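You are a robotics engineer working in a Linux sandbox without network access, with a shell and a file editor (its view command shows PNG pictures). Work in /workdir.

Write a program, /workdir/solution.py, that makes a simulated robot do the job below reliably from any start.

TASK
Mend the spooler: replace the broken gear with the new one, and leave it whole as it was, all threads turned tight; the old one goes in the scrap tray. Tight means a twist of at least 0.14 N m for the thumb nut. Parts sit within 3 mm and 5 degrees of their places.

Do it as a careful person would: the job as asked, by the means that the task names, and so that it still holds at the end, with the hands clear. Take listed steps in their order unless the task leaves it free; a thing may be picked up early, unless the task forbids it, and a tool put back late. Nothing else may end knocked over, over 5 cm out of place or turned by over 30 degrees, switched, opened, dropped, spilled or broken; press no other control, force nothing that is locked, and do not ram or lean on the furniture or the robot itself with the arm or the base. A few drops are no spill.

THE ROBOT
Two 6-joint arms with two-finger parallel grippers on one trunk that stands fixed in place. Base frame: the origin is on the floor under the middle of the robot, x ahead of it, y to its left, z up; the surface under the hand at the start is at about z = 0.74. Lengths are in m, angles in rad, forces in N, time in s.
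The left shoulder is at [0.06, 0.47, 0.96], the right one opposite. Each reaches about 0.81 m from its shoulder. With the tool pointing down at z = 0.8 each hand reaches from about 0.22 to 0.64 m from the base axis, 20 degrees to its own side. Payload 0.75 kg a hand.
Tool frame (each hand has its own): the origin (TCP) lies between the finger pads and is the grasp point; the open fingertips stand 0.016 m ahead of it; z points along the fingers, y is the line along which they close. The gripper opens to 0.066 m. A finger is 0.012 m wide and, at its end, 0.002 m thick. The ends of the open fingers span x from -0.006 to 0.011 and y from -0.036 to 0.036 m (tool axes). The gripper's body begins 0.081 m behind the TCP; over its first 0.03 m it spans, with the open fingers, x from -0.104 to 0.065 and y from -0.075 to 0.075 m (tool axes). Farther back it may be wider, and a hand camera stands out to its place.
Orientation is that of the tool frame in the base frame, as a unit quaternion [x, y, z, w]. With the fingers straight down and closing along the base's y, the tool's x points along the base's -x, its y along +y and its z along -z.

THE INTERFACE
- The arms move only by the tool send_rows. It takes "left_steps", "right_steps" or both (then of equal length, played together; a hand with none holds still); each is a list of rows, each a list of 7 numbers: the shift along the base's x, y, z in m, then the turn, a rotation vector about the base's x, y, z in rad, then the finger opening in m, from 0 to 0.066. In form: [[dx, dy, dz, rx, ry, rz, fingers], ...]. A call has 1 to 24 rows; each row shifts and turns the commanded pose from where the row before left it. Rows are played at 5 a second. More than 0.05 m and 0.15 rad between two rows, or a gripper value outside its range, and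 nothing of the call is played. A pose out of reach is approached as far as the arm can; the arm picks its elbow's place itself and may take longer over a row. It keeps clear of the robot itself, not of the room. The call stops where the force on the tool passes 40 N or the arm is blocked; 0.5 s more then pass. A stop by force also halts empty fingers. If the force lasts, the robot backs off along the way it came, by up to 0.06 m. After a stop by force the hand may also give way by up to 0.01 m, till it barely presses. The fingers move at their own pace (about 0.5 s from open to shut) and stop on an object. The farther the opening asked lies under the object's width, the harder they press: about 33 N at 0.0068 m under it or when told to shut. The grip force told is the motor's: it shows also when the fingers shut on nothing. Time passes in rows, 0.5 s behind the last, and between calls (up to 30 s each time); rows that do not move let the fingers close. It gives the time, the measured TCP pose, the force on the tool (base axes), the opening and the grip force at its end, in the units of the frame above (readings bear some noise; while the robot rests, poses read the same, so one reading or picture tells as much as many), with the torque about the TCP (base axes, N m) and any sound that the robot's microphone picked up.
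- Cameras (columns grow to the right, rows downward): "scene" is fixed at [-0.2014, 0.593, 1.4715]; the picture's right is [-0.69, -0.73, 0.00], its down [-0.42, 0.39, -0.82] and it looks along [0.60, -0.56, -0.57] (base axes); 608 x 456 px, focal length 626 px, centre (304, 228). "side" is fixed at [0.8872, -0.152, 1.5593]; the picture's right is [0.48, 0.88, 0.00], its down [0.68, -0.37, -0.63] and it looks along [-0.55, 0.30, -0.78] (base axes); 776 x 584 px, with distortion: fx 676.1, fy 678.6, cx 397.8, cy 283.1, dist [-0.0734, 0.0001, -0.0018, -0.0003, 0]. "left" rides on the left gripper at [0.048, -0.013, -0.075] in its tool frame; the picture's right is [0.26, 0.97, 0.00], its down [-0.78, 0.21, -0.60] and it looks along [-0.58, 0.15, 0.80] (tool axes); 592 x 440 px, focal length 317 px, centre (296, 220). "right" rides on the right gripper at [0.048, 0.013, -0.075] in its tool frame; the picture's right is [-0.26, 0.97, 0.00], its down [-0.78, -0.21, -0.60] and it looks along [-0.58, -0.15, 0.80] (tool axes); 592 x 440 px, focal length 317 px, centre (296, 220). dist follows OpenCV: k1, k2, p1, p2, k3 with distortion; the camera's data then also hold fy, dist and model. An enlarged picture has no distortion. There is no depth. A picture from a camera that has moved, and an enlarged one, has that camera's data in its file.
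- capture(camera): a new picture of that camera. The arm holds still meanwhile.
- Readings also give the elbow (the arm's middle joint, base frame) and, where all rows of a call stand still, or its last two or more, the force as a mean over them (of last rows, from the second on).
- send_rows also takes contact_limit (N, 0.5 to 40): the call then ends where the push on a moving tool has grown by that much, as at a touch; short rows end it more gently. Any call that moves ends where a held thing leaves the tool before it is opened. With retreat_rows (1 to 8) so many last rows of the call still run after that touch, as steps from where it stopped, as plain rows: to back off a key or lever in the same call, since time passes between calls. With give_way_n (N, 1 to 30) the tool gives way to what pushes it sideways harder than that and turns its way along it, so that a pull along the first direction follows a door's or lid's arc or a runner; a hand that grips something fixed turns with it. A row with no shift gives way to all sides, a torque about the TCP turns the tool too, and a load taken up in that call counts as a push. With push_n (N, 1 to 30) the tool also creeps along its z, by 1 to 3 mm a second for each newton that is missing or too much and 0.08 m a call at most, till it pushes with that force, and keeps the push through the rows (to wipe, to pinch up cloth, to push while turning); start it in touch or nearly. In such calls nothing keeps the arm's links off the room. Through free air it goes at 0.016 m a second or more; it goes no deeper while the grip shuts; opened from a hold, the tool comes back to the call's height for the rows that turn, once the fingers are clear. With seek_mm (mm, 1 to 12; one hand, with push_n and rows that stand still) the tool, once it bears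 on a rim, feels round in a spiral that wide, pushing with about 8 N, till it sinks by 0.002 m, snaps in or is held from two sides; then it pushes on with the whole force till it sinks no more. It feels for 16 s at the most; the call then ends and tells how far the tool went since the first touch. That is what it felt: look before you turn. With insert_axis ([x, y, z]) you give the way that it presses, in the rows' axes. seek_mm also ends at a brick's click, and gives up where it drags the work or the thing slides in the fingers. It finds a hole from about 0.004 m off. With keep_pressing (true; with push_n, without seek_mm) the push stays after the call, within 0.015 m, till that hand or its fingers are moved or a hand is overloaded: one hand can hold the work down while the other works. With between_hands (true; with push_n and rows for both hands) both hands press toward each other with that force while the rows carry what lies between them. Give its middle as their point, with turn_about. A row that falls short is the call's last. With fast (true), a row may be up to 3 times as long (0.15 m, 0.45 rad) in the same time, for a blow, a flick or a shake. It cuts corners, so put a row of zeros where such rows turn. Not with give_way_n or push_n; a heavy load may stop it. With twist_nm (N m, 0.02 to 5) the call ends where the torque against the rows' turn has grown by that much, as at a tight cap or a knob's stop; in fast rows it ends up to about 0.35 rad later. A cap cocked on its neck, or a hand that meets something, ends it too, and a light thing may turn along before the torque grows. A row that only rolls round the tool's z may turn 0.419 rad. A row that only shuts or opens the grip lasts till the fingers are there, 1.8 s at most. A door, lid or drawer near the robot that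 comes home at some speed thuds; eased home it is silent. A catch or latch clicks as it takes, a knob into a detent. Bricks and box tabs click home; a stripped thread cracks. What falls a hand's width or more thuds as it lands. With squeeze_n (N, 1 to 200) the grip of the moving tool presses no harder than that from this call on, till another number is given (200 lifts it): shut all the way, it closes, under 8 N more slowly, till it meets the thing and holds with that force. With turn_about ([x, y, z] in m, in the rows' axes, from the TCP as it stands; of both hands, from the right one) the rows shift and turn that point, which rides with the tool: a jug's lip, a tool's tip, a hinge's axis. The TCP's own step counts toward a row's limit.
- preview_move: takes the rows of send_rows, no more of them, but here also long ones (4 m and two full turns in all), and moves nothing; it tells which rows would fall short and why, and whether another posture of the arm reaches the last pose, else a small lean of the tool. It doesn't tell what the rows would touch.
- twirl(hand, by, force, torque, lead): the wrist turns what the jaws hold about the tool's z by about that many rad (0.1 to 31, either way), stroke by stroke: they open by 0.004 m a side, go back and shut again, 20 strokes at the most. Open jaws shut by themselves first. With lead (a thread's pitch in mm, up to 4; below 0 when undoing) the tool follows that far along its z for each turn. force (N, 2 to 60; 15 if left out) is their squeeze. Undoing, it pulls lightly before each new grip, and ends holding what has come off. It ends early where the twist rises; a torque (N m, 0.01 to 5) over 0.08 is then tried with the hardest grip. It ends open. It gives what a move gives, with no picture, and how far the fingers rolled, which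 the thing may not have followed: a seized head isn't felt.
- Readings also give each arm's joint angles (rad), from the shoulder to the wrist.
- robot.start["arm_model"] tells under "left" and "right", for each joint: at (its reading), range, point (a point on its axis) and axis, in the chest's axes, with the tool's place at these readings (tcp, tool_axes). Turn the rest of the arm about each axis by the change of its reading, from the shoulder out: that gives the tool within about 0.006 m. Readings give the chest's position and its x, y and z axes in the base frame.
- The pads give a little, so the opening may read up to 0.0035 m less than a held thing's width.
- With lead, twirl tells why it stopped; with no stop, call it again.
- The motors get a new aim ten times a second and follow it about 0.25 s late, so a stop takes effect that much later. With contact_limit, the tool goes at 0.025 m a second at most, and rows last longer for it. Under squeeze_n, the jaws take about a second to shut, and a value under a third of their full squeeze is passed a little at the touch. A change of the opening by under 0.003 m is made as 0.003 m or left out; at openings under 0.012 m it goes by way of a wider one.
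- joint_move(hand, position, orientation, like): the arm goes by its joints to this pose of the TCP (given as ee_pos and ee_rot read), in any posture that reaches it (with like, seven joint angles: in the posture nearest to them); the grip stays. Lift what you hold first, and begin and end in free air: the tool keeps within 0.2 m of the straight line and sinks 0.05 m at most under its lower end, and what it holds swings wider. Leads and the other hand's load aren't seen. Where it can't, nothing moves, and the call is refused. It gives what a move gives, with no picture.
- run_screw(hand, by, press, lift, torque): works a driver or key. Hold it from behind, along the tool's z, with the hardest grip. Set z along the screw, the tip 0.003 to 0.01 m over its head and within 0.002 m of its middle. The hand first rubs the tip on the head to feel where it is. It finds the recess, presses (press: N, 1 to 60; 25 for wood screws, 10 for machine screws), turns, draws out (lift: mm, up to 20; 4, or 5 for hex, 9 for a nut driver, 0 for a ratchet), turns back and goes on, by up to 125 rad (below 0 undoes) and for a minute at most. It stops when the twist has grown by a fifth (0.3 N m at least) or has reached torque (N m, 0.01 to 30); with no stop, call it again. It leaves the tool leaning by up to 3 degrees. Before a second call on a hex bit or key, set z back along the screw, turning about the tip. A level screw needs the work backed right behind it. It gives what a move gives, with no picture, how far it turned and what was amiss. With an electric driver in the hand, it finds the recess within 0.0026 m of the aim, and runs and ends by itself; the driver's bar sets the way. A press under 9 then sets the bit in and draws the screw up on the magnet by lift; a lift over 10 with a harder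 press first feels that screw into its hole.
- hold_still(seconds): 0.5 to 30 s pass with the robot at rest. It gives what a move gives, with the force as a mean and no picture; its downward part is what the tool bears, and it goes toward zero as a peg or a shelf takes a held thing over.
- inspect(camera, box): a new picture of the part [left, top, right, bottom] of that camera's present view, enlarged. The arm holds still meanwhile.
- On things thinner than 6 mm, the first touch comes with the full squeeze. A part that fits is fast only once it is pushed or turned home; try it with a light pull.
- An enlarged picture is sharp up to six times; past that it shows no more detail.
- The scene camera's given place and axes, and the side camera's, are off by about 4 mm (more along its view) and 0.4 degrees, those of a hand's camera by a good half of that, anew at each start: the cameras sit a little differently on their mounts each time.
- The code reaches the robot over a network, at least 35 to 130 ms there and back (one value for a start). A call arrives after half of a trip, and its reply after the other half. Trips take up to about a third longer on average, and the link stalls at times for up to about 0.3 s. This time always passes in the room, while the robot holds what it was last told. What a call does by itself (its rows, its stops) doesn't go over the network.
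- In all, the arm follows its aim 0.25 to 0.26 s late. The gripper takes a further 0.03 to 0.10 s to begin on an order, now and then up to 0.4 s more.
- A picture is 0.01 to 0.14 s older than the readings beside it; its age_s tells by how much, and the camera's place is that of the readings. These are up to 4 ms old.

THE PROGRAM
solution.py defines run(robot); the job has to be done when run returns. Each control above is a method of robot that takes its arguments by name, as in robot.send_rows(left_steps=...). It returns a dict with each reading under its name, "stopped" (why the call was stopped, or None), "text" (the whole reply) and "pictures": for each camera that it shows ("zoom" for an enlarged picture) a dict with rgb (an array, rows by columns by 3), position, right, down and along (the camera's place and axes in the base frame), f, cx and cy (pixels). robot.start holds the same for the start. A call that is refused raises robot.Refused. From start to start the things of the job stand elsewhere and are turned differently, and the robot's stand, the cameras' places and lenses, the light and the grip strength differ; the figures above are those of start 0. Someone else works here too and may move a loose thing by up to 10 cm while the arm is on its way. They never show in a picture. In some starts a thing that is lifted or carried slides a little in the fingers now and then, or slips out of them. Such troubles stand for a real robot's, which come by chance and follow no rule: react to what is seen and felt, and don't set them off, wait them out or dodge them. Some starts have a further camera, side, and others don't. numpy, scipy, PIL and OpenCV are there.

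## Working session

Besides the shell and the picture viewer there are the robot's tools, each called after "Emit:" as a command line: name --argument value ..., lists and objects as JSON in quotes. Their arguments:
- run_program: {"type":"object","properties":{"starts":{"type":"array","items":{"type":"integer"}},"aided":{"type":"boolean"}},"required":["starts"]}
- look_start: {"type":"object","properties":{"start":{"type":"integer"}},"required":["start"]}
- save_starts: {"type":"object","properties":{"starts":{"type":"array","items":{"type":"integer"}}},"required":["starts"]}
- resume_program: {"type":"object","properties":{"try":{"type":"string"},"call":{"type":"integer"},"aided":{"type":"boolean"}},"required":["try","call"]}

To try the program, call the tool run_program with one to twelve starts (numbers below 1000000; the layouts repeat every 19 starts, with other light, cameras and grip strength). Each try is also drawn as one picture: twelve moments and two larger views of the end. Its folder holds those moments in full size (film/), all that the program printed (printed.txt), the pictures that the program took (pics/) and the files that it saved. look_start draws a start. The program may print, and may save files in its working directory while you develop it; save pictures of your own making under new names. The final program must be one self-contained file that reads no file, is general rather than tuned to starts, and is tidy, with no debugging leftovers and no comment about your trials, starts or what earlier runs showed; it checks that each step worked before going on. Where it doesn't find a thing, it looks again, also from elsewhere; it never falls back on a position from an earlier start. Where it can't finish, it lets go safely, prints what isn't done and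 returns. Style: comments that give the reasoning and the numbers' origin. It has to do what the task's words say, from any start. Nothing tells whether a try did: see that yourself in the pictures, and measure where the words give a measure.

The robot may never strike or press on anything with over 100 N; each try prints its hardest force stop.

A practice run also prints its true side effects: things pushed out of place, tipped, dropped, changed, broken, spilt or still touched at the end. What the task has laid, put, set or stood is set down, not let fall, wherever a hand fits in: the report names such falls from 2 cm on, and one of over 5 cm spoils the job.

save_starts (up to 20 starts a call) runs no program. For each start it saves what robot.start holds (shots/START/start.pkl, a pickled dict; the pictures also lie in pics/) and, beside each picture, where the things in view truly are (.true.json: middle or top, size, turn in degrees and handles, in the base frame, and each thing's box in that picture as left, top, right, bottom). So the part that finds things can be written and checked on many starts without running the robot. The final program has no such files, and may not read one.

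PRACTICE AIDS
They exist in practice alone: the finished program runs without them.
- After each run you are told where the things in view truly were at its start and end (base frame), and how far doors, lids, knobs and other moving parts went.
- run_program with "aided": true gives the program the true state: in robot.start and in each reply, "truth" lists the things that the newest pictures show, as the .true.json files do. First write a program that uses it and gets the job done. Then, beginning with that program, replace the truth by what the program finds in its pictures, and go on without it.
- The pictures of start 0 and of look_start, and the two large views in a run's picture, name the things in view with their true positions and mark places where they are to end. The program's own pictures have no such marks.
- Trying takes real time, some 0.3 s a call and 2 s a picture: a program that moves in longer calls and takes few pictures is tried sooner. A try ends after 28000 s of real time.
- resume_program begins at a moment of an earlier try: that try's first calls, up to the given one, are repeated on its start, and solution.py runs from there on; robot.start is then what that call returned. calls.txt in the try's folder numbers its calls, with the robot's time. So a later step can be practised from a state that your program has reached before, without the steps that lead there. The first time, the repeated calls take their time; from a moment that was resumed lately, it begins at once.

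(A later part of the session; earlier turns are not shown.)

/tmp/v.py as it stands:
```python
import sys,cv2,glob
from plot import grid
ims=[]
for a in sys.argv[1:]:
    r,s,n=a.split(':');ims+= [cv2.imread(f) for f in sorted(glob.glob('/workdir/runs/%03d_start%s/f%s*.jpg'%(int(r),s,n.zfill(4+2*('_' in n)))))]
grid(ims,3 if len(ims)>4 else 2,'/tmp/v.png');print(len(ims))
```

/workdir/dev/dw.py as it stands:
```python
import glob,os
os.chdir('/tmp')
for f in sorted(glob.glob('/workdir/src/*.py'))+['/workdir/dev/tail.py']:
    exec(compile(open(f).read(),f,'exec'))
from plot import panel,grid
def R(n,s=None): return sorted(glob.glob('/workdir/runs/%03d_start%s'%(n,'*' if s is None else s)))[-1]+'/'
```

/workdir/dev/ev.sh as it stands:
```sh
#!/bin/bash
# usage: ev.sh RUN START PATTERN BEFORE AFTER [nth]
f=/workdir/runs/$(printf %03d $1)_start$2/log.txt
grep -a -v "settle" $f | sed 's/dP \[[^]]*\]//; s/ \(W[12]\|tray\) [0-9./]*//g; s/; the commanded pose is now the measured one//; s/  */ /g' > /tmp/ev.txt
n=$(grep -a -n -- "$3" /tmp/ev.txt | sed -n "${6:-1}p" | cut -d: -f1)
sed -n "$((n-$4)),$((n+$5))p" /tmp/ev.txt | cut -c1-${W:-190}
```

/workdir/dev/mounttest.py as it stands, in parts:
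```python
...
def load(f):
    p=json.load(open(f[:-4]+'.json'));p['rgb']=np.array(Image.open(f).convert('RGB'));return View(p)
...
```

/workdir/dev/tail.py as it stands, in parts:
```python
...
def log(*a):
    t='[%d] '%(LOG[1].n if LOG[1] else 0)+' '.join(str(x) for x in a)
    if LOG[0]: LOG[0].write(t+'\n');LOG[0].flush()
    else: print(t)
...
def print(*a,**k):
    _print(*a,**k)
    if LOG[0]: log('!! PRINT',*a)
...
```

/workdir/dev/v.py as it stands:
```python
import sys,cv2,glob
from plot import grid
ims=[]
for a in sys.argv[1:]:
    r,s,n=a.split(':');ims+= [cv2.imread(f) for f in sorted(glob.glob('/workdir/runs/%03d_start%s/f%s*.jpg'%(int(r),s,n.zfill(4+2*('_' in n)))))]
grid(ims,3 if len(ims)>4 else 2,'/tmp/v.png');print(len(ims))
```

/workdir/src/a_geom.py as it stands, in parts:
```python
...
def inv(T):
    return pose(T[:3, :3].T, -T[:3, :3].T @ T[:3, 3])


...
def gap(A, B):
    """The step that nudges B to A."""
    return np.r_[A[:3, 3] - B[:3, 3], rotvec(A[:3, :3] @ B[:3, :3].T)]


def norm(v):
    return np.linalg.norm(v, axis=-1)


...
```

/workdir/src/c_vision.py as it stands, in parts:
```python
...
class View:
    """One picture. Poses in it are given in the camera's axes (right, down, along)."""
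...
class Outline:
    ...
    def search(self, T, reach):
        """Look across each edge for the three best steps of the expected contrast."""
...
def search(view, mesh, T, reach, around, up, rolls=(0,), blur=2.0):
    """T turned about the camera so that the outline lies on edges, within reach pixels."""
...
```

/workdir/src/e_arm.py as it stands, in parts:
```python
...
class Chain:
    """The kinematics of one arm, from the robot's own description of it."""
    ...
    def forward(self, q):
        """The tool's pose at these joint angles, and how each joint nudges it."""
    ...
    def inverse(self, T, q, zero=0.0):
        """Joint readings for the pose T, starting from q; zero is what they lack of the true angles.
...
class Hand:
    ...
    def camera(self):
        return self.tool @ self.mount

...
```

```bash
cd /workdir && cat > /tmp/m.py <<'E'
import pickle,numpy as np,sys
np.set_printoptions(precision=0,suppress=True,linewidth=220,formatter={'float':lambda v:'%5.0f'%v})
M=pickle.load(open('/workdir/runs/%s/moves.pkl'%sys.argv[1],'rb'))
for d in M:
    if int(sys.argv[2])<=d['n']<=int(sys.argv[3]):
        J=d['J'];want=d['path'][-1]-d['q0'];got=d['q1']-d['q0']
        print(d['n'],'q %.3f %.3f'%(d['q0'][1],d['q0'][2]),'want',want[:5]*1e3,'got',got[:5]*1e3,'aim-q',(d['a1']-d['q1'])[1:3]*1e3,'bias',d['bias'][1:3]*1e3,'dx',(J@want)[:3]*1e4,(J@got)[:3]*1e4,'F',d['F1'])
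print(np.round(J[:3]*1000))
E
dev/py /tmp/m.py 058_start67 564 644
```

```text
564 q 0.311 1.983 want [   84   822 -1532    -2   680] got [   79   843 -1564    -4   695] aim-q [  -25    28] bias [  -18     0] dx [   76   779  -324] [  104   765  -352] F [   -1    -1    -1]
565 q 1.154 0.419 want [    4   -14    69     2   -58] got [    4   -13    57     1   -47] aim-q [  -44    33] bias [  -28    16] dx [  -30    12  -122] [  -26    13   -95] F [    2     3    -0]
568 q 1.141 0.475 want [   -1     1    21     4   -19] got [   -2    -2    39     8   -30] aim-q [  -11    10] bias [  -29    22] dx [  -11    -5   -70] [  -22   -13  -103] F [   -0     0     0]
569 q 1.139 0.514 want [   -0    -4    -2     0     0] got [   -0    10   -24    -2    16] aim-q [  -55    30] bias [  -27    13] dx [   10     6    33] [    9     1    14] F [    1     0    -2]
572 q 1.148 0.491 want [    1    -1    10    -1   -11] got [    1    -8    30    -4   -14] aim-q [  -42     9] bias [  -34    24] dx [    1     3   -20] [  -17   -21   -43] F [   -0     0    -1]
573 q 1.141 0.520 want [   -0    10   -13     2    -8] got [   -0    17   -33     4     4] aim-q [  -24    29] bias [  -31    14] dx [   18    24   -21] [   23    32    -3] F [   -4    -5     2]
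574 q 1.158 0.487 want [    0    -7    20    -2   -11] got [    1    -2     2    -1     7] aim-q [  -54    47] bias [  -35    24] dx [   -5    -8   -15] [  -13   -11     4] F [    3     2    -1]
575 q 1.156 0.489 want [   -1    -6    17    -0   -18] got [    0   -22    45    -3   -35] aim-q [  -43     9] bias [  -44    32] dx [    7     2   -15] [    4    -1    -5] F [    4     5     0]
576 q 1.135 0.534 want [   -1    16   -27     3    16] got [   -1    15   -35     2    23] aim-q [  -22    21] bias [  -36    18] dx [    2     2   -15] [    6     7    12] F [   -3    -4     0]
578 q 1.157 0.470 want [   -1   -13    24     0    -4] got [   -0     1    -6     0    15] aim-q [  -50    32] bias [  -21    -3] dx [  -14   -19     8] [  -12   -15    12] F [   -1    -1    -2]
579 q 1.159 0.464 want [   -0   -13    33     0   -24] got [   -2    -0    -1    -0     0] aim-q [  -48    36] bias [  -21    -3] dx [   -2    -3   -20] [    8    -5     4] F [   -0    -0    -1]
580 q 1.158 0.463 want [    1   -14    33     0   -22] got [   -0    -5    13     2   -14] aim-q [  -61    56] bias [  -38    32] dx [  -10     1   -15] [    2     7   -10] F [    3     4    -2]
581 q 1.153 0.476 want [    2    -8    22    -2   -12] got [    0    -1    11    -2   -10] aim-q [  -63    48] bias [  -43    32] dx [  -13    -6   -20] [   -0    -3   -27] F [    2     1    -2]
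582 q 1.152 0.487 want [    1    -4    15    -0    -8] got [    4    -9    19    -0   -16] aim-q [  -62    33] bias [  -53    32] dx [  -13    -3   -20] [  -13    18    -2] F [    5     5    -1]
583 q 1.143 0.506 want [   -3     5    -5     0     9] got [    0    -2    -5    -0     0] aim-q [  -30    25] bias [  -51    30] dx [    1   -21   -15] [    9    11    28] F [   -2    -1    -0]
584 q 1.141 0.501 want [   -3     5    -4     1    16] got [   -3     2    -5     1    17] aim-q [  -31    26] bias [  -47    30] dx [   -9   -32   -14] [   -8   -28     4] F [   -3    -4     0]
585 q 1.143 0.496 want [   -0     2     0    -0    -1] got [   -3    -1     2     2     0] aim-q [  -28    34] bias [  -46    31] dx [   -1    -4   -15] [    6   -10     1] F [    0     0     0]
587 q 1.151 0.463 want [    2   -11    21    -2    -2] got [    0     8   -30    -0    27] aim-q [  -54    53] bias [  -21    -3] dx [  -25   -11    -1] [   -4    -1    41] F [   -2    -3    -0]
588 q 1.159 0.433 want [    2   -18    53    -2   -32] got [   -0    -9    23     1   -19] aim-q [  -44    33] bias [  -21    -3] dx [  -22   -11   -52] [    2     1   -17] F [    3     3    -1]
589 q 1.150 0.456 want [    3    -9    31    -3   -13] got [    1    -3    13    -1    -3] aim-q [  -46    35] bias [  -26    12] dx [  -24   -12   -35] [  -16    -8   -20] F [    4     4    -1]
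590 q 1.147 0.469 want [    1     1     3     0     0] got [    3     6     6    -3    -4] aim-q [  -20    24] bias [  -29    21] dx [   -8    -4   -15] [  -18    -1   -54] F [   -0    -1     0]
591 q 1.153 0.475 want [   -2    -8    23     1   -21] got [   -1    -1    15     1   -20] aim-q [  -53    32] bias [  -32    20] dx [    9    -4   -20] [    7     5   -40] F [    4     4    -1]
592 q 1.152 0.490 want [   -1    -4    14    -0   -10] got [   -1    -5    18     0   -19] aim-q [  -56    25] bias [  -43    24] dx [    2    -9   -20] [    7    -0   -26] F [    6     5    -1]
593 q 1.148 0.508 want [   -0     3    -0    -0     2] got [   -1    -1     2     3     2] aim-q [  -24    23] bias [  -42    22] dx [   -5    -8   -20] [   -4    -5     1] F [    2     3     6]
594 q 1.147 0.510 want [    1     4    -3    -3     2] got [   -1     9   -20    -1    11] aim-q [  -31    34] bias [  -40    22] dx [   -1    -3   -15] [   10     2     5] F [   -4    -4    -0]
595 q 1.156 0.490 want [    2    -6    16    -2    -8] got [    1    -0     0    -6     3] aim-q [  -62    51] bias [  -43    30] dx [  -11    -5   -15] [    1   -10     1] F [   -0     0    -1]
596 q 1.156 0.490 want [    1    -5    16     4   -11] got [    2    -1     4    -0    -5] aim-q [  -70    49] bias [  -52    32] dx [  -12     5   -15] [   -5    11    -3] F [    0     0    -3]
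598 q 1.163 0.457 want [   -2   -18    39     5    -7] got [   -1     7   -20     6    27] aim-q [  -60    61] bias [  -21    -3] dx [  -29   -28    -8] [  -21   -11    20] F [   -2    -2    -1]
601 q 1.169 0.437 want [   -1    -2    10     0     0] got [   -0     3   -16     0    12] aim-q [  -40    28] bias [  -21    -3] dx [   -9   -16   -19] [    4     5    31] F [   -2    -1    -0]
602 q 1.172 0.421 want [   -1   -26    69     0   -41] got [   -0   -21    80    -0   -43] aim-q [  -43     4] bias [  -23    10] dx [  -18   -27   -50] [  -40   -45  -113] F [    4     4    -1]
603 q 1.151 0.501 want [   -1    -5   -11     0     2] got [   -3    12   -52     5    31] aim-q [  -57    41] bias [  -26     5] dx [   21    17    63] [   26    17    82] F [   -1    -1    -0]
606 q 1.163 0.449 want [    1     8    -3     0     0] got [    1     8    -1    -1    -5] aim-q [  -21    18] bias [  -35    25] dx [   -7    -1   -38] [   -0     1   -43] F [   -4    -3     1]
607 q 1.171 0.448 want [    1    -3     5     0     0] got [    1     0    10    -1     4] aim-q [  -52    24] bias [  -35    24] dx [   -6    -2     4] [  -22   -20   -31] F [   -1    -1    -2]
608 q 1.171 0.458 want [    1   -21    30    -2   -27] got [    1   -23    32    -5   -29] aim-q [  -54    24] bias [  -42    22] dx [   13    17    35] [   18    13    40] F [    5     6    -1]
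609 q 1.148 0.490 want [    0     3    -0     3    -2] got [    0    -1     4     4    -4] aim-q [  -23    20] bias [  -41    20] dx [   -5     4   -20] [   -4     7    -4] F [   -4    -3    -1]
610 q 1.147 0.494 want [   -0     5    -4    -1     2] got [   -0    11   -24     1    15] aim-q [  -31    35] bias [  -39    20] dx [   -1    -4   -15] [    3     3     5] F [   -4    -5     1]
611 q 1.158 0.470 want [    0    -7    19    -1   -11] got [    1    -5    20    -4   -16] aim-q [  -58    34] bias [  -42    30] dx [   -4    -7   -15] [   -4    -4   -28] F [    3     3    -2]
612 q 1.153 0.490 want [   -1     1     4     3    -4] got [   -1     6   -10     4     5] aim-q [  -34    48] bias [  -43    29] dx [   -0    -3   -20] [   -2     4    -8] F [   -3    -3     1]
613 q 1.159 0.480 want [   -1    -4    15    -1   -11] got [    0     3    -7    -3     4] aim-q [  -66    59] bias [  -45    32] dx [    2    -7   -20] [    6    -2     3] F [    2     2    -0]
614 q 1.162 0.473 want [   -1    -8    21     2   -13] got [   -3    -5    12     7   -17] aim-q [  -66    46] bias [  -49    32] dx [   -5    -6   -15] [   12    11    -6] F [    4     5    -1]
615 q 1.157 0.485 want [    2    -2    10    -5     3] got [   -0    -2     5    -2    -2] aim-q [  -64    42] bias [  -50    32] dx [  -17   -16   -15] [    1    -5     0] F [    6     6    -1]
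616 q 1.155 0.490 want [    2     0     5    -3     5] got [    1    -9    18    -2    -8] aim-q [  -56    24] bias [  -50    32] dx [  -18   -12   -14] [  -12    -5    -2] F [    6     6    -2]
618 q 1.157 0.466 want [   -0    -8    18     3     5] got [    0     3   -10    -0    23] aim-q [  -46    30] bias [  -21    -3] dx [  -27   -23    -5] [  -21   -21    12] F [   -2    -1    -0]
619 q 1.160 0.457 want [    2     2     4     0     0] got [    1    24   -26     1    14] aim-q [  -28    32] bias [  -21    -3] dx [  -16    -3   -27] [  -13    -1   -64] F [   -3    -4    -0]
620 q 1.184 0.431 want [    0   -11     9     0     0] got [    2    11   -48    -0    31] aim-q [  -68    74] bias [  -32    12] dx [   -2    -1    37] [    7    20    76] F [    2     3    -2]
621 q 1.195 0.383 want [   -2   -54   121     3   -74] got [   -0   -48   122     1   -58] aim-q [  -62    35] bias [  -43    32] dx [  -21   -34   -40] [  -58   -61   -75] F [    6     5    -1]
622 q 1.147 0.506 want [   -2    -0     7     2   -30] got [   -3    -1     3    -0   -19] aim-q [  -58    41] bias [  -45    31] dx [   38    27   -21] [   37    10    -2] F [    4     6    -2]
623 q 1.145 0.509 want [    1     1     4     2   -11] got [   -0    -0    -2     5    -5] aim-q [  -31    43] bias [  -45    32] dx [    0    17   -15] [    3    15     5] F [   -0    -1     1]
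624 q 1.145 0.507 want [    1     0     5    -3    -5] got [    0     1    -1     0    -3] aim-q [  -32    43] bias [  -40    32] dx [   -3     2   -15] [    3     5    -4] F [   -2    -1     1]
625 q 1.146 0.506 want [    1    -1     6    -3    -3] got [    3     3   -10    -3     5] aim-q [  -58    53] bias [  -40    32] dx [   -6    -3   -15] [   -1    11    10] F [   -2    -2    -1]
627 q 1.162 0.446 want [   -3   -14    35     1    -5] got [    0     2   -13    -0    18] aim-q [  -51    50] bias [  -21    -3] dx [  -18   -43   -23] [   -9    -9    26] F [    2     2     0]
628 q 1.164 0.434 want [   -5   -13    45     1   -23] got [   -1    -2    11    -0    -9] aim-q [  -46    36] bias [  -21    -3] dx [   -2   -40   -59] [    1    -5   -21] F [    3     4     0]
629 q 1.162 0.445 want [   -4   -11    34     2   -14] got [   -7    -5    26     3    -6] aim-q [  -55    45] bias [  -36    32] dx [   -4   -36   -38] [   -3   -50   -47] F [    4     4    -1]
630 q 1.157 0.471 want [    2     1    -5     0     0] got [    0    -0     8    -0    -6] aim-q [  -24    15] bias [  -39    32] dx [   -1    14     9] [   -4    -2   -22] F [   -1    -2     0]
631 q 1.157 0.479 want [    2    -1     9    -1   -16] got [   -0    -0    -1     0    -6] aim-q [  -49    41] bias [  -34    26] dx [    2    16   -20] [   10     8     2] F [    4     4    -0]
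632 q 1.157 0.478 want [    2    -2     9    -1    -8] got [    2    -6    24    -2   -17] aim-q [  -48    22] bias [  -39    32] dx [   -8     8   -15] [  -11    -3   -33] F [    5     6     0]
633 q 1.150 0.502 want [    0     8    -9     2    -1] got [    5     1    -1    -1   -12] aim-q [  -16    11] bias [  -37    24] dx [    3    11   -20] [   -1    35    -4] F [    1     0    -0]
634 q 1.152 0.501 want [   -4     7    -8     3    11] got [   -2     1     0     3     0] aim-q [   -6     1] bias [  -26    15] dx [    5   -24   -14] [    1    -4    -5] F [    1     0     3]
635 q 1.152 0.501 want [   -3     6    -8    -0    10] got [   -1    35   -63     2    37] aim-q [  -30    55] bias [  -16     5] dx [    3   -20   -15] [    7     5   -18] F [    0     1     2]
636 q 1.187 0.438 want [   -2   -26    59    -2   -33] got [    0   -25    51    -0   -32] aim-q [  -45    45] bias [  -30    32] dx [   -6   -28   -20] [   -6    -6    -2] F [    7     8     0]
637 q 1.162 0.489 want [   -2    -1     7    -1     1] got [    0     4    -7     0     4] aim-q [  -49    52] bias [  -30    32] dx [    0   -22   -15] [    2     3     1] F [    3     5    -4]
638 q 1.165 0.481 want [   -2    -5    15    -1    -3] got [   -0    -2     6    -0    -1] aim-q [  -49    46] bias [  -32    32] dx [   -2   -25   -15] [   -4    -5    -3] F [    6     9    -1]
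639 q 1.163 0.487 want [   -2    -2     9    -1    -2] got [   -0     2    -4     0     2] aim-q [  -52    50] bias [  -34    32] dx [    2   -20   -15] [    1     1     1] F [    4     6    -2]
[[ -429  -111  -155  -143  -139    -0]
 [  413  -114  -160   139  -143     0]
 [    0  -595  -296     2     3    -0]]
```

```bash
cd /workdir && cat dev/plot.py | head -40; cat > /tmp/m2.py <<'E'
import pickle,numpy as np,sys,glob,os
for f in sorted(glob.glob('/workdir/runs/05[2348]_start*/moves.pkl')):
    M=pickle.load(open(f,'rb'));out=[]
    for side in ('left','right'):
        D=np.array([[d['q1'][2],(d['a1']-d['q1'])[2],(d['q1']-d['q0'])[2],(d['a1']-d['q1'])[1]] for d in M if d['side']==side and not d['pressing'] and abs((d['q1']-d['q0'])[2])>4e-3 and abs(d['F1'][2])<4] or [[9,0,0,0]])
        row=[]
        for lo,hi in ((0,.45),(.45,.55),(.55,.7),(.7,.9),(.9,1.3),(1.3,2.2)):
            k=(D[:,0]>lo)&(D[:,0]<=hi);p,m=D[k&(D[:,2]>0),1],D[k&(D[:,2]<0),1]
            row.append('%4.0f/%-4.0f'%(np.median(p)*1e3,np.median(m)*1e3) if len(p)>2 and len(m)>2 else '    .    ')
        if row[1].strip()!='.' or row[2].strip()!='.': print(f[14:25],side[0],*row)
E
dev/py /tmp/m2.py
```

```text
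import numpy as np,cv2
def panel(series,title='',W=500,H=320):
    im=np.full((H,W,3),255,np.uint8)
    xs=np.concatenate([s[0] for s in series]);ys=np.concatenate([s[1] for s in series])
    x0,x1,y0,y1=xs.min(),xs.max(),ys.min(),ys.max()
    if x1==x0:x1+=1
    if y1==y0:y1+=1
    cols=[(200,0,0),(0,0,220),(0,150,0),(150,0,150),(0,140,200),(0,0,0)]
    f=lambda x,y:(int(45+(x-x0)/(x1-x0)*(W-55)),int(H-25-(y-y0)/(y1-y0)*(H-45)))
    for t in np.linspace(0,1,5):
        x=x0+t*(x1-x0);y=y0+t*(y1-y0)
        cv2.line(im,f(x,y0),f(x,y1),(220,220,220));cv2.line(im,f(x0,y),f(x1,y),(220,220,220))
        cv2.putText(im,f'{x:.3g}',(f(x,y0)[0]-15,H-8),0,0.4,(0,0,0));cv2.putText(im,f'{y:.3g}',(2,f(x0,y)[1]+4),0,0.4,(0,0,0))
    for s,c in zip(series,cols*5):
        P=[f(x,y) for x,y in zip(s[0],s[1])]
        if len(s)<3:
            for p,q in zip(P,P[1:]): cv2.line(im,p,q,c,1,cv2.LINE_AA)
        for p in P: cv2.circle(im,p,2,c,-1)
    cv2.putText(im,title,(50,14),0,0.5,(0,0,0))
    return im
def grid(ims,n,fn=None):
    h=max(i.shape[0] for i in ims);w=max(i.shape[1] for i in ims)
    G=np.full((h*((len(ims)+n-1)//n),w*n,3),255,np.uint8)
    for k,i in enumerate(ims): G[(k//n)*h:(k//n)*h+i.shape[0],(k%n)*w:(k%n)*w+i.shape[1]]=i
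    if fn: cv2.imwrite(fn,G)
    return G
052_start10 l     .         .        5/14       .         .       -0/-13 
052_start10 r     .       -4/-4      5/-1      2/-10    -2/-15    -3/-15 
052_start3/ r     .       13/-2    -16/-27     3/-5      4/-10    -1/-12 
052_start5/ l     .         .       -4/-13   -12/-21    -7/-15    -2/-13 
053_start22 r     .       -8/-6    -16/-25    -7/-17    -7/-19    -1/-16 
053_start29 l     .         .       -3/-5       .         .       -1/-16 
053_start29 r     .       -8/-4       .       -0/-21    -5/-15    -2/-15 
053_start33 l     .         .        7/2      -3/-9     -0/-13     2/-14 
054_start41 r     .       -4/1      -8/-10    -2/-14    -0/-15    -0/-13 
054_start43 l     .         .       -0/-11    -9/-18    -7/-14    -4/-14 
054_start47 r     .      -10/-13   -26/-33   -10/-20    -3/-21    -3/-17 
054_start48 l     .         .       -1/-12      .         .       -4/-15 
054_start48 r     .       -0/2        .        4/-12    -5/-19    -1/-14 
058_start66 r     .       -1/-5       .       -4/-15    -3/-14    -2/-12 
058_start67 l     .         .       -7/-5       .         .        1/-17 
058_start67 r   40/32      8/-15      .        5/-7      1/-14    -0/-10 
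```

```bash
cd /workdir/runs/058_start67 && ls | grep -v "^f0\|^look\|^seek" ; sed -n '560,570p' calls.txt | cut -c1-400; cat pics/$(ls pics | grep json | tail -30 | head -1) | head -40; cd /workdir; dev/py - <<'E'
import pickle,numpy as np
s=pickle.load(open('/workdir/shots/8/start.pkl','rb'))
print(s['arm_model']['right'])
E
```

```text
bare.png
calls.txt
film
film.png
log.txt
mark0.pkl
mark1.pkl
mark2.pkl
mark3.pkl
mark4.pkl
mark5.pkl
mark6.pkl
mark7.pkl
moves.pkl
pics
printed.txt
solution.py
560 653.2 s send_rows
561 654.8 s send_rows
562 654.8 s capture
563 654.9 s inspect
564 657.4 s send_rows
565 662.5 s send_rows
566 663.5 s send_rows
567 663.6 s capture
568 663.6 s inspect
569 667.1 s send_rows
570 667.8 s send_rows
{"position": [0.4458, -0.094, 0.8762], "right": [-0.8618, 0.5021, 0.0724], "down": [0.3949, 0.5744, 0.717], "along": [0.3184, 0.6464, -0.6933], "f": 317.3, "cx": 296.0, "cy": 220.0, "age_s": 0.114}{'at': [0.00279, -0.06615, 0.0, 1.73172, -0.00175, 1.49191, 0.00122], 'range': [[-3.05433, 3.05433], [-1.81514, 1.22173], [0.0, 0.0], [0.03491, 3.10669], [-3.05433, 3.05433], [-1.8326, 2.19911], [-3.05433, 3.05433]], 'point': [[0.06, -0.47, -0.0481], [0.06, -0.47, 0.0], [0.06, -0.47, 0.0], [0.0996, -0.4699, 0.3033], [0.2987, -0.4693, 0.2844], [0.3982, -0.4691, 0.2749], [0.3966, -0.4693, 0.1702]], 'axis': [[0.0, 0.0, 1.0], [-0.0028, 1.0, 0.0], [0.0, 0.0, 0.0], [-0.0028, 1.0, 0.0], [0.9955, 0.0027, -0.0946], [-0.0029, 1.0, -0.0017], [-0.0159, -0.0017, -0.9999]], 'slides': [False, False, False, False, False, False, False], 'tcp': [0.3951, -0.4694, 0.0752], 'tool_axes': [[-0.9999, -0.0009, 0.0151], [-0.001, 1.0, -0.0017], [-0.0151, -0.0017, -0.9999]]}
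```

```bash
cd /workdir && cat > /tmp/m3.py <<'E'
from dw import *
import sys
for f in sorted(glob.glob('/workdir/runs/%s/look*.pkl'%sys.argv[1]))[::3]:
    S,pics,side,focus,reach=pickle.load(open(f,'rb'));S=pickle.loads(S);H=S['H'][side=='right']
    c=Chain.__new__(Chain);c.__dict__.update(H['chain']);v=View(pics[0][side])
    T=c.forward(H['q'])[0];a=c.inverse(H['aim'],H['q'])
    print(f[-8:-4],side[0],focus,'elbow %.2f'%H['q'][2],'res',np.round(gap(v.camera@inv(H['told_mount']),T)[:3]*1e3,2),'aim-read',np.round(gap(H['aim'],T)[:3]*1e3,1),'bias',H['bias'][1:3]*1e3)
E
dev/py /tmp/m3.py 058_start67
```

```text
0022 l None elbow 0.96 res [-0.1  0.3 -0.1] aim-read [2.3 1.4 7. ] bias [-22.4  -4.6]
0032 r None elbow 1.18 res [0. 0. 0.] aim-read [ 1.6 -0.5  4.7] bias [-19.2  -7. ]
0039 r None elbow 1.33 res [0.  0.3 0.2] aim-read [-1.7 -3.4 11.3] bias [-21.7   0.8]
0047 r None elbow 1.78 res [-0.  -0.2  0.1] aim-read [1.2 0.2 1. ] bias [-13.2  -4.2]
0057 l None elbow 1.61 res [ 0.3 -0.1  0. ] aim-read [-1.9  1.9  6.8] bias [-15.6  -5. ]
0065 l None elbow 1.47 res [ 0.2 -0.2  0. ] aim-read [ 1.7 -2.4  6.8] bias [-22.8  -0.5]
0076 r cone elbow 0.83 res [-0.1 -0.1 -0.2] aim-read [1.9 1.5 8.2] bias [-19.9  -7. ]
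0094 r cone elbow 1.84 res [-0.2  0.2 -0.2] aim-read [1.5 1.  1.6] bias [-20.2  -6.7]
0113 r crank elbow 0.81 res [0.  0.4 0.5] aim-read [ 7.   3.1 31.7] bias [-36.    2.8]
0148 r crank elbow 1.60 res [-0.  -0.3 -0.1] aim-read [ 9.3  3.7 20.7] bias [-16.3  -6.4]
0174 r thumb nut elbow 0.51 res [0.3 0.3 0.5] aim-read [ 4.7  2.7 12.4] bias [-18.2 -13. ]
0212 r thumb nut elbow 0.48 res [ 0.   0.1 -0.2] aim-read [3.2 0.4 7.4] bias [-21.8   0.9]
0268 r thumb nut elbow 0.49 res [-0.1 -0.  -0. ] aim-read [0.9 3.1 8.8] bias [-21.   -3.2]
0326 r thumb nut elbow 0.48 res [-0.3  0.2  0.2] aim-read [ 1.9  3.9 10.9] bias [-25.6 -13.2]
0344 r thumb nut elbow 2.01 res [ 0.1 -0.2  0.2] aim-read [ 6.6  5.6 13.4] bias [-15.7  -2.5]
0369 r cover elbow 0.71 res [0.  0.1 0.1] aim-read [ 5.7  6.4 31.5] bias [-27.6  -2.5]
0390 l broken gear elbow 0.84 res [ 0.1 -0.  -1.5] aim-read [ 1.8 -1.9  7.5] bias [-28.2   7.2]
0412 l broken gear elbow 0.56 res [ 0.5 -0.2  0.4] aim-read [ 5.  -5.8 33.8] bias [-33.7   7.6]
0433 l broken gear elbow 1.68 res [ 0.4 -0.1  0.2] aim-read [ 6.7 -5.1 19.6] bias [-16.4  -2.5]
0455 r new gear elbow 1.80 res [ 0.3  0.1 -0.1] aim-read [ 7.2  5.6 17.6] bias [-21.4  -2.4]
0490 r new gear elbow 0.89 res [0.5 0.1 0.6] aim-read [ 6.6  6.5 29. ] bias [-24.4  -5.3]
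0509 r cover elbow 1.54 res [0.3 0.4 0.4] aim-read [ 4.8  7.8 20.9] bias [-23.8   1.8]
0540 r cover elbow 0.70 res [0.3 0.1 0. ] aim-read [ 7.   3.8 29.6] bias [-43.7   5.9]
0563 r thumb nut elbow 2.01 res [-0.1 -0.1  0. ] aim-read [ 7.1  4.9 12.4] bias [-17.   -2.1]
0601 r thumb nut elbow 0.44 res [-0.   0.1  0.2] aim-read [ 3.7  1.8 17.5] bias [-21.  -3.]
0673 r None elbow 1.21 res [ 0.2 -0.2 -0.1] aim-read [-0.6 -0.  18.9] bias [-26.5   4.5]
0682 r None elbow 0.96 res [ 0.2 -0.2 -0. ] aim-read [0.6 2.2 6.5] bias [-23.5  -8.1]
```

```bash
cd /workdir && cat > /tmp/m4.py <<'E'
import pickle,numpy as np,sys,glob,os
np.set_printoptions(linewidth=220,formatter={'float':lambda v:'%5.1f'%v})
for r in sys.argv[1:]:
    M=[d for d in pickle.load(open('/workdir/runs/%s/moves.pkl'%r,'rb')) if d['side']=='right' and not d['pressing']]
    print(r)
    for k in range(0,len(M),30):
        m=M[k:k+30];E=np.array([d['a1']-d['q1'] for d in m]);D=np.array([d['q1']-d['q0'] for d in m])
        mid=[(np.median(E[D[:,j]>1e-3,j])+np.median(E[D[:,j]<-1e-3,j]))/2 if (D[:,j]>1e-3).any() and (D[:,j]<-1e-3).any() else np.nan for j in range(6)]
        print(m[0]['n'],'elbow %.2f'%np.median([d['q1'][2] for d in m]),np.array(mid)*1e3)
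E
dev/py /tmp/m4.py 058_start67 054_start47 058_start66
```

```text
058_start67
4 elbow 1.48 [ -1.1 -16.7  -5.8  -1.2  -1.7   0.8]
80 elbow 0.92 [ -0.6 -20.4  -6.4   1.3  -1.5  -1.6]
121 elbow 0.82 [ -1.9 -18.0 -14.6   0.7   4.2   1.0]
169 elbow 0.51 [ -1.7 -13.6 -23.9   1.4   7.8  -1.9]
228 elbow 0.51 [  1.0 -24.9  -9.8   0.1   0.7   0.7]
288 elbow 0.51 [ -1.4 -22.3 -12.6   1.4   2.4  -0.4]
342 elbow 0.74 [ -0.8 -22.1  -4.2   1.2  -2.1   1.0]
385 elbow 0.91 [ -1.3 -20.4  -1.8   2.1  -5.3  -2.1]
476 elbow 0.90 [ -0.8 -25.8   5.6   0.4 -10.2  -0.3]
523 elbow 1.37 [ -1.8 -20.6   9.3   1.6  -8.6  -0.6]
569 elbow 0.49 [ -1.1 -38.5  28.9  -0.3 -20.7   0.7]
611 elbow 0.48 [ -0.4 -49.7  45.7  -0.1 -28.0  -1.5]
655 elbow 0.69 [ -0.2 -33.8   6.6   0.1  -3.7  -0.8]
054_start47
4 elbow 1.35 [ -0.6  -9.6 -11.1   1.1   1.3   1.1]
80 elbow 0.96 [ -0.7 -23.7  -8.4   1.6  -1.6  -1.3]
121 elbow 0.87 [  0.3 -18.7 -13.7   1.0   4.7   0.4]
164 elbow 0.55 [  0.0 -18.8 -17.2   0.4   5.1   2.1]
224 elbow 0.56 [  0.2 -16.3 -28.3  -0.3  12.3   1.9]
294 elbow 0.58 [  0.4 -13.0 -22.6  -0.5   9.9   3.7]
341 elbow 0.93 [ -0.9 -13.7 -18.9   2.8   4.8   5.5]
384 elbow 0.96 [  0.3 -19.5 -14.5   1.9   4.6   2.2]
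472 elbow 0.79 [ -1.5 -19.4 -19.9  -2.3   8.4   3.7]
514 elbow 0.78 [ -1.3 -18.4 -13.6   3.2   5.8   2.4]
551 elbow 0.79 [ -2.4 -22.3  -7.0   2.6   1.4   0.8]
599 elbow 0.51 [ -2.4 -24.1 -15.5   0.6   5.6   0.8]
664 elbow 0.51 [ -0.1 -26.7 -11.8   1.4  -0.4  -0.1]
716 elbow 0.51 [ -0.5 -31.1   1.7   0.3  -5.6  -1.0]
762 elbow 0.51 [ -0.6 -21.0 -16.6   0.9   4.3   0.6]
819 elbow 0.53 [  0.9 -20.7  -9.6  -0.2  -1.7  -0.9]
912 elbow 0.93 [  1.2 -23.7  -4.1   1.9  -3.2  -3.4]
956 elbow 0.91 [  1.6 -23.9  -4.0   1.6  -2.3  -3.4]
058_start66
4 elbow 1.35 [ -1.8 -12.6  -8.7   0.9   1.1  -0.9]
82 elbow 0.95 [  0.0 -21.1 -12.4   2.2   4.5  -0.9]
123 elbow 0.87 [ -0.6 -19.1 -16.5   0.3   7.8   0.2]
166 elbow 0.54 [  0.3 -24.6  -3.3  -0.3  -0.4   0.4]
231 elbow 0.52 [  nan -27.6  -6.8   0.2   0.4   4.0]
320 elbow 0.80 [ -0.3 -22.0  -8.3   1.4  -0.2   3.8]
367 elbow 0.99 [ -0.2 -21.2  -7.5   1.3  -2.7   4.5]
411 elbow 1.00 [ -1.9 -19.6  -9.3   1.0   2.8   4.3]
498 elbow 2.18 [ -1.2 -17.2  -5.3   0.3  -3.7   3.7]
541 elbow 0.78 [ -0.1 -22.2 -10.0  -0.4  -0.4   5.3]
585 elbow 0.54 [ -0.7 -25.8   2.0   2.1  -6.4   4.4]
639 elbow 0.52 [ -0.8 -34.0   8.1   2.9 -12.9   2.7]
700 elbow 0.51 [  nan -25.4  -3.6  -0.5  -3.1   1.8]
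762 elbow 0.54 [ -0.3 -24.3  -7.0   1.1   0.1  -0.8]
863 elbow 0.81 [ -0.2 -23.3  -3.8   2.6  -3.1  -0.6]
910 elbow 1.12 [ -2.0 -21.8  -6.9   2.0  -2.5   1.1]
946 elbow 0.91 [  nan  -2.9  -7.9   nan  -1.2  -0.7]
```

```bash
cd /workdir && cat > solution.py <<'E'
import numpy as np
from scipy.spatial.transform import Rotation as R
def run(robot):
    def go(row,n):
        for k in range(n): r=robot.send_rows(right_steps=[list(row)+[0.066]]*24)
        return np.array(r['right_ee_pos']),R.from_quat(r['right_ee_rot'])
    p,q=go([0,0.0005,0,0,0,0.002],1)
    for dy,rz,n in ((0.00004,0.00004,10),(0.00014,0.0004,5),(0.00044,0.0014,2),(0.0005,0.002,2)):
        p1,q1=go([0,dy,0,0,0,rz],n)
        print('asked %.2f mm %.1f mrad'%(dy*24*n*1e3,rz*24*n*1e3),'got',np.round((p1-p)*1e3,1),np.round((q1*q.inv()).as_rotvec()*1e3,1));p,q=p1,q1
    print(robot.send_rows(right_steps=[[0.00123456,0,0,0,0,0.00123456,0.066]])['text'])
E
```

```text
(no output)
```

Emit:
run_program --starts '[0]' --aided true

```text
start 0: the program ran to its end; ended at 105 s after 21 calls; force stops 0; side effects: none; picture: runs/059_start0/film.png
truly, at the start (base frame, m): crank gear middle [0.42, 0.122, 0.773], turned -90.0 degrees; spindle gear middle [0.42, 0.026, 0.773], turned -90.0 degrees; new gear middle [0.271, 0.041, 0.746], turned -126.0 degrees; gear cover middle [0.42, 0.082, 0.773], turned -90.0 degrees; thumb nut middle [0.42, 0.064, 0.782], turned -90.0 degrees; spooler crank middle [0.42, 0.145, 0.805], turned -90.0 degrees; winding cone middle [0.42, 0.026, 0.826], turned -90.0 degrees; broken gear middle [0.42, 0.064, 0.762], turned -82.0 degrees; scrap tray top [0.524, 0.312, 0.744], turned -99.0 degrees; scrap tray middle [0.524, 0.312, 0.755], turned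 -99.0 degrees; leaflet middle [0.599, -0.033, 0.873], turned -81.0 degrees
truly, at the end (base frame, m): crank gear middle [0.42, 0.122, 0.773], turned -90.0 degrees; spindle gear middle [0.42, 0.026, 0.773], turned -90.0 degrees; new gear middle [0.271, 0.041, 0.746], turned -126.0 degrees; gear cover middle [0.42, 0.082, 0.773], turned -90.0 degrees; thumb nut middle [0.42, 0.064, 0.782], turned -90.0 degrees; spooler crank middle [0.42, 0.145, 0.805], turned -90.0 degrees; winding cone middle [0.42, 0.026, 0.826], turned -90.0 degrees; broken gear middle [0.42, 0.064, 0.762], turned -82.0 degrees; scrap tray top [0.524, 0.312, 0.744], turned -99.0 degrees; scrap tray middle [0.524, 0.312, 0.755], turned -99.0 degrees; leaflet middle [0.599, -0.033, 0.873], turned -81.0 degrees
asked 9.60 mm 9.6 mrad got [ 0.  2. -2.] [-4.  -0.1  4. ]
asked 16.80 mm 48.0 mrad got [ 0.4 11.7 -2.2] [ 2.1  2.4 42. ]
asked 21.12 mm 67.2 mrad got [-1.5 18.1  0. ] [ 0.2  2.5 66.1]
asked 24.00 mm 96.0 mrad got [ -4.4   5.3 -11. ] [-3.9  2.1 56.3]
time_s: 104.9
left_ee_pos: [0.4529, 0.3267, 1.0114]
left_ee_rot: [0.001, 1.0, 0.003, -0.007]
left_ft_force: [-0.3, -0.6, -0.8]
left_wrist_torque: [-0.01, -0.01, -0.03]
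left_grip_width: 0.0661
left_grasp_force: 0.1
left_joint angles: [0.351, 0.216, 0.0, 1.452, 0.0, 1.489, 0.347]
left_elbow: [0.1751, 0.428, 1.2401]
right_ee_pos: [0.3464, 0.0156, 0.9681]
right_ee_rot: [-0.105, 0.994, -0.008, -0.007]
right_ft_force: [-0.1, -0.5, -0.4]
right_wrist_torque: [0.02, 0.03, -0.02]
right_grip_width: 0.0661
right_grasp_force: 0.0
right_joint angles: [1.037, 0.969, 0.0, 0.307, 0.002, 1.887, 0.826]
right_elbow: [0.2029, -0.2279, 1.0809]
right joints allow a turn about the tool's z of: [0.175, 0.0]
chest position: [-0.0, 0.0001, 0.9602]
chest axes: [[1.0, 0.0, 0.0], [0.0, 1.0, 0.0], [0.0, 0.0, 1.0]]
```

```bash
cd /workdir && grep -a "^\[[0-9]*\] B \|sits" runs/058_start67/log.txt; dev/py dev/v.py 58:67:568 58:67:606 58:67:660
```

```text
[36] B [475.5 -35.  740.3] 0.23214488920068818 [0.47, -0.036, 0.782] y-90.0 t0 zero [array([-0.5, -0.1,  0. ,  1. , -0.6,  2.3]), array([ 0.5, -0.1,  0.1, -0.6, -2.1, -1.8])]
[490] sits new True [ 0.1  0.2  0.1  0.2 -0.1  0. ] [0.47, -0.036, 0.762] y-131.0 t0
[540] sits cover True [ 0.3 -0.4 -0.5  0.5  0.  -0. ] [0.47, -0.018, 0.773] y-90.0 t0
6
```

View /tmp/v.png

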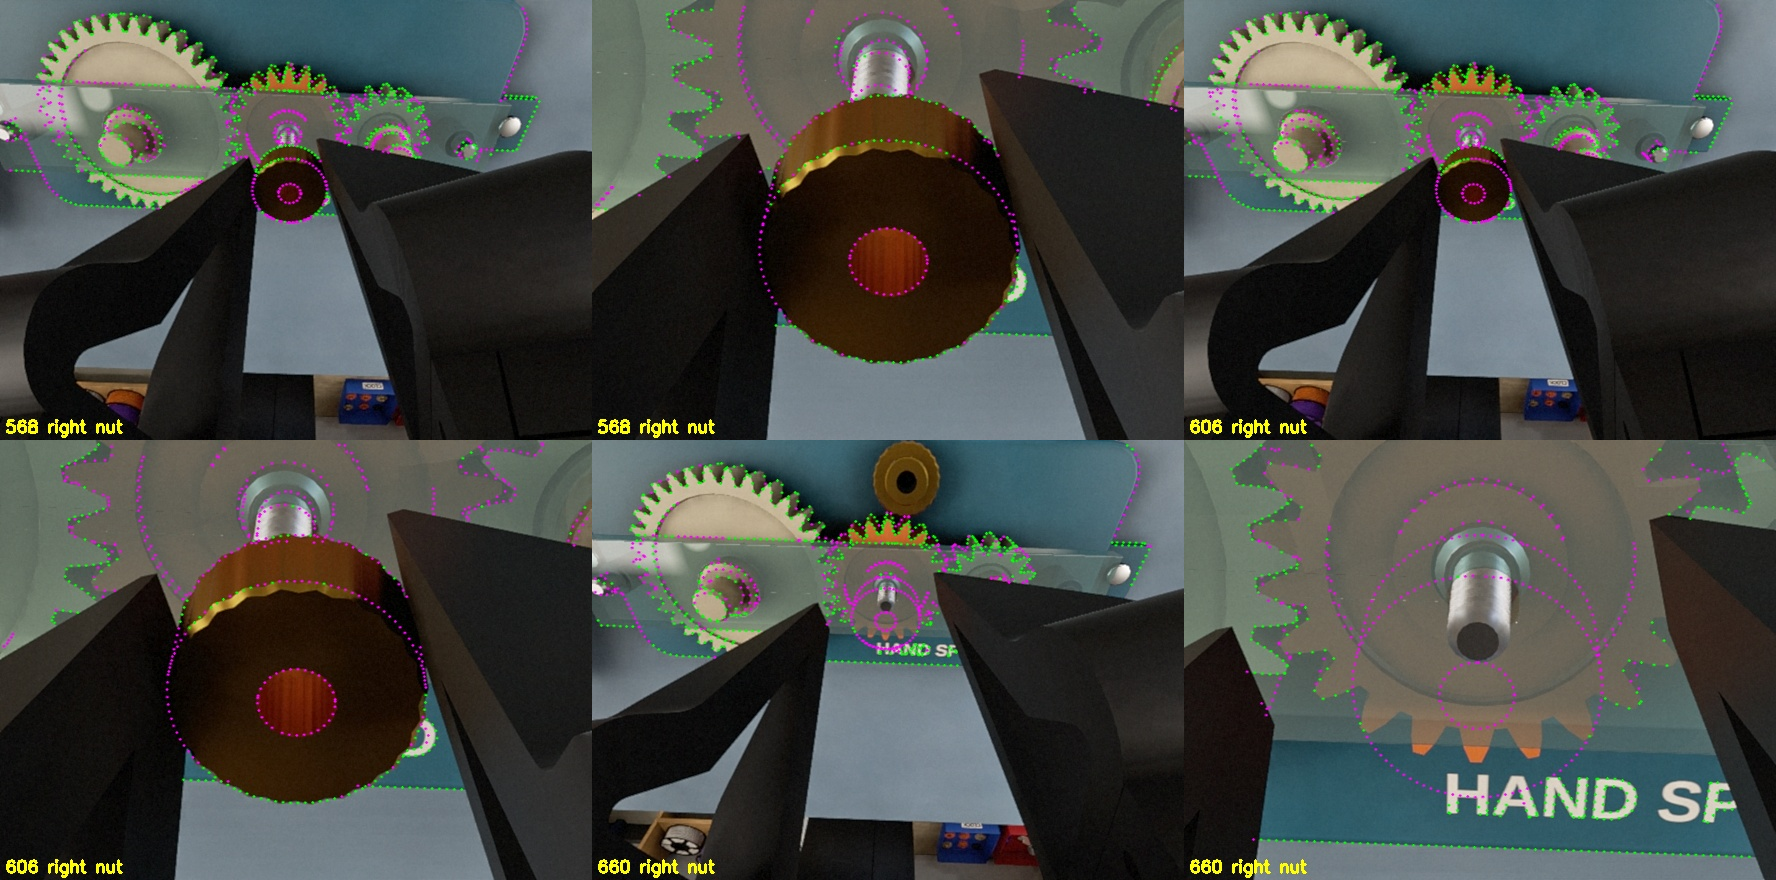

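```bash
cd /workdir && cat > /tmp/m5.py <<'E'
import re,glob,numpy as np,collections
R=collections.defaultdict(list)
for f in sorted(glob.glob('/workdir/runs/0[45]*_start*/log.txt')):
    for l in open(f,errors='ignore'):
        m=re.search(r'^\[(\d+)\] look . (\w+) (OK|NOT SEEN).* \2 ([\d.]+)/(\d+).*\| d \[([^]]*)\] inhand',l)
        if m:
            d=np.array(m[6].split(),float);R[m[2]].append((float(m[4]),int(m[5]),np.linalg.norm(d[:3]),np.linalg.norm(d[3:5]),f[14:25]+':'+m[1]))
for k,v in R.items():
    for lo,hi in ((0,.15),(.15,.2),(.2,.25),(.25,.3),(.3,.35),(.35,.45),(.45,1)):
        r=[x for x in v if lo<x[0]<=hi]
        if r: print(k,lo,hi,len(r),'count %d'%np.median([x[1] for x in r]),'d med %.1f'%np.median([x[2] for x in r]),'>1.5mm:',[(x[4],round(x[2],1)) for x in r if x[2]>1.5][:6] if hi<=.35 else sum(x[2]>1.5 for x in r))
E
dev/py /tmp/m5.py; sed -n 1,117p src/d_parts.py | grep -n "def nut" -A12; grep -n "PAINT" -B1 -A8 src/b_mesh.py | head -50
```

```text
cone 0.3 0.35 6 count 177 d med 0.3 >1.5mm: [('052_start0/:924', np.float64(1.8))]
cone 0.35 0.45 72 count 215 d med 0.6 >1.5mm: 12
cone 0.45 1 312 count 254 d med 0.5 >1.5mm: 57
crank 0.2 0.25 1 count 75 d med 1.3 >1.5mm: []
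crank 0.35 0.45 19 count 164 d med 0.3 >1.5mm: 2
crank 0.45 1 403 count 250 d med 0.3 >1.5mm: 29
nut 0.15 0.2 1 count 111 d med 0.6 >1.5mm: []
nut 0.2 0.25 18 count 131 d med 0.4 >1.5mm: [('053_start23:634', np.float64(2.3)), ('053_start23:663', np.float64(2.3)), ('053_start23:670', np.float64(2.3)), ('053_start23:697', np.float64(2.4)), ('053_start23:705', np.float64(2.4)), ('053_start23:733', np.float64(2.3))]
nut 0.25 0.3 44 count 161 d med 0.3 >1.5mm: [('053_start23:631', np.float64(2.4)), ('054_start42:276', np.float64(1.6)), ('058_start66:600', np.float64(1.6)), ('058_start66:608', np.float64(1.6))]
nut 0.3 0.35 63 count 189 d med 0.2 >1.5mm: [('050_start28:703', np.float64(2.6))]
nut 0.35 0.45 110 count 221 d med 0.4 >1.5mm: 9
nut 0.45 1 404 count 311 d med 0.3 >1.5mm: 15
cover 0.3 0.35 8 count 120 d med 2.8 >1.5mm: [('051_start22:1218', np.float64(1.6)), ('051_start22:1256', np.float64(3.8)), ('051_start22:1263', np.float64(3.2)), ('051_start22:1386', np.float64(6.0)), ('051_start22:1419', np.float64(7.6)), ('051_start22:2026', np.float64(2.4))]
cover 0.35 0.45 101 count 141 d med 1.1 >1.5mm: 47
cover 0.45 1 423 count 208 d med 0.6 >1.5mm: 52
old 0.3 0.35 2 count 398 d med 0.2 >1.5mm: []
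old 0.35 0.45 35 count 481 d med 0.5 >1.5mm: 3
old 0.45 1 163 count 644 d med 0.3 >1.5mm: 0
new 0.45 1 234 count 676 d med 0.2 >1.5mm: 5
66:def nut():
67-    return lathe([(3.25, 0), (7, 0), (7, 3.7), (10.85, 3.7), (10.85, 12.55), (10.35, 13.05),
68-                  (3.25, 13.05), (3.25, 0)], "brass")
69-
70-
71-def crank():
72-    return joined([lathe([(0, 0), (10.8, 0), (10.8, 21.6), (0, 21.6)], "red"),
73-                   block(6.6, 0, 48, 16, 21.58, "red"),
74-                   lathe([(0, 16), (9, 16), (9, 21.6), (0, 21.6)], "red", 48),
75-                   lathe([(0, 25), (9, 25), (9, 51), (6, 54), (0, 54)], "wood", 48)])
76-
77-
78-def cone():
6-# surfaces is used, so the light and the colour cast matter little.
7:PAINTS = {"table": (118, 135, 158), "teal": (35, 80, 102), "cream": (200, 185, 160),
8-          "white": (200, 195, 195), "red": (150, 32, 36), "wood": (195, 155, 110),
9-          "brass": (140, 95, 20), "orange": (185, 80, 35), "grey": (62, 60, 62),
10-          "steel": (120, 120, 125), "glass": (110, 138, 135), "black": (18, 18, 18),
11-          "paper": (190, 180, 175)}
12:PAINT_INDEX = {name: i for i, name in enumerate(PAINTS)}
13:PAINT_RGB = np.array(list(PAINTS.values()), float)
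14-
15-
16-class Mesh:
17-    """Flat four-sided faces, and the edges between them."""
18-
19-    def __init__(self, quads, paint, edges, sides):
20-        self.quads, self.paint, self.edges, self.sides = quads, paint, edges, sides
21-        self.normals = unit(np.cross(quads[:, 2] - quads[:, 0], quads[:, 3] - quads[:, 1]))
--
23-        self.sharp = bend < np.cos(32 * DEG)
24:        self.opaque = paint[0] != PAINT_INDEX["glass"]
25-        self.low, self.high = quads.min((0, 1)), quads.max((0, 1))
26-
27-    def __add__(self, other):
28-        return Mesh(np.r_[self.quads, other.quads], np.r_[self.paint, other.paint],
29-                    np.r_[self.edges, other.edges], np.r_[self.sides, other.sides + len(self.quads)])
30-
31-    def moved(self, T):
32-        other = copy.copy(self)
--
64-                  np.stack([np.roll(face, 1, axis=1), face], 2).reshape(-1, 2)]
65:    return Mesh(quads, np.full(len(quads), PAINT_INDEX[paint]), edges, sides)
66-
67-
68-def ring(radius, z, y=0.0, angles=np.arange(40) * 9 * DEG):
69-    return np.c_[radius * np.cos(angles), y + radius * np.sin(angles), np.full(len(angles), z)]
70-
71-
72-def lathe(profile, paint, y=0.0):
73-    """A turned body from its (radius, height) profile."""
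```

```bash
cd /workdir && W=200 dev/ev.sh 58 74 "=== STEP 0" 0 26; grep -a "plan cone" runs/05[2348]_start*/log.txt | grep -v " -> " | awk -F: '!s[$1]++' | sed 's/runs.//; s/.log.txt:\[[0-9]*\] plan cone//; s/hd.*//' | sort -t t -k3 -n | awk '{n=$1; sub(/.*start/,"",n); print n%19, $0}' | sort -n | column -c 200
```

```text
[47] === STEP 0 taking off the cone t 87.5
[49] travel r [ 300 -120 1068] hd 0 lean 10 calls 2 miss [ 1.3 0.5 -7. -0.3 0.5 -0. ]
[50] look r plate OK 0.2s plate 0.35/55 cone 0.82/98
[52] travel r [ 300 -100 1068] hd 0 lean 15 calls 2 miss [-1.1 -0.1 -0.1 0.1 -0.1 0.2]
[53] look r plate OK 0.1s plate 0.49/168 old 0.27/18 cover 0.62/35 crank 0.77/29 cone 0.89/36
[54] travel r [ 320 -320 1068] hd 0 lean 15 calls 1 miss [ 2.7 1.1 -3. -0.6 0.8 -0. ]
[55] look r plate NOT SEEN 0.0s 
[57] travel r [ 340 -300 1068] hd 0 lean 10 calls 2 miss [-2.1 -1.6 2.3 0.4 -0.3 0.2]
[58] look r plate NOT SEEN 0.0s 
[60] travel r [ 260 -470 1018] hd 0 lean 0 calls 2 miss [-0.2 1.1 1.3 -0.2 -0.6 0.2]
[62] travel l [ 300 120 1068] hd 0 lean 10 calls 4 miss [-0.8 0.9 3.3 -0.8 -0.4 0.1]
[63] look l plate OK 0.1s plate 0.62/317 old 0.24/27 cover 0.60/56 nut 0.58/39 crank 0.77/144 cone 0.89/144
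[65] travel l [ 300 100 1068] hd 0 lean 15 calls 2 miss [-1.6 -1.3 1.8 0. 0.3 -0.4]
[66] look l plate OK 0.2s plate 0.53/244 old 0.19/18 cover 0.52/44 nut 0.56/37 crank 0.76/125 cone 0.93/122
[67] travel l [ 320 320 1068] hd 0 lean 15 calls 1 miss [-0.6 -0.2 -4.3 0.1 0.6 -0.1]
[68] look l plate OK 0.2s plate 0.43/228 old 0.27/29 cover 0.59/43 nut 0.66/55 cone 0.87/112
[70] travel l [ 340 300 1068] hd 0 lean 10 calls 2 miss [-0.7 0.7 1.7 -0.3 -0.3 0.2]
[71] look l plate OK 0.1s plate 0.57/93 crank 0.62/77
[71] leaflet (array([571. , 183.2, 738.3]), np.float64(-100.0)) [0.56, 0.179, 0.873] y-102.0 t0
[73] travel l [254 430 916] hd -12 lean 10 calls 2 miss [ 0.5 -1.3 2.6 -0.1 -0.5 -0. ]
[74] look l plate OK 0.1s plate 0.71/59
[76] travel l [271 378 916] hd 48 lean 10 calls 2 miss [ 0.8 -2.1 3. -0.3 -0.5 -0. ]
[77] look l plate NOT SEEN 0.0s 
[77] judged 343 0.50 [308 419 754] tilt 0 L TRUE [0.304, 0.416, 0.755] y-93.0 t0
[77] judged 439 0.54 [307 419 754] tilt 0 L | 438 0.54 [307 419 754] tilt 0 L TRUE [0.304, 0.416, 0.755] y-93.0 t0
[77] found('[307 419 754] tilt 0', True) [0.304, 0.416, 0.755] y-93.0 t0 3s
[80] travel l [291 48 873] hd -61 lean 10 calls 3 miss [ 0.3 0.6 1.2 -0.2 -0.2 -0.1]bash: column: command not found
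```

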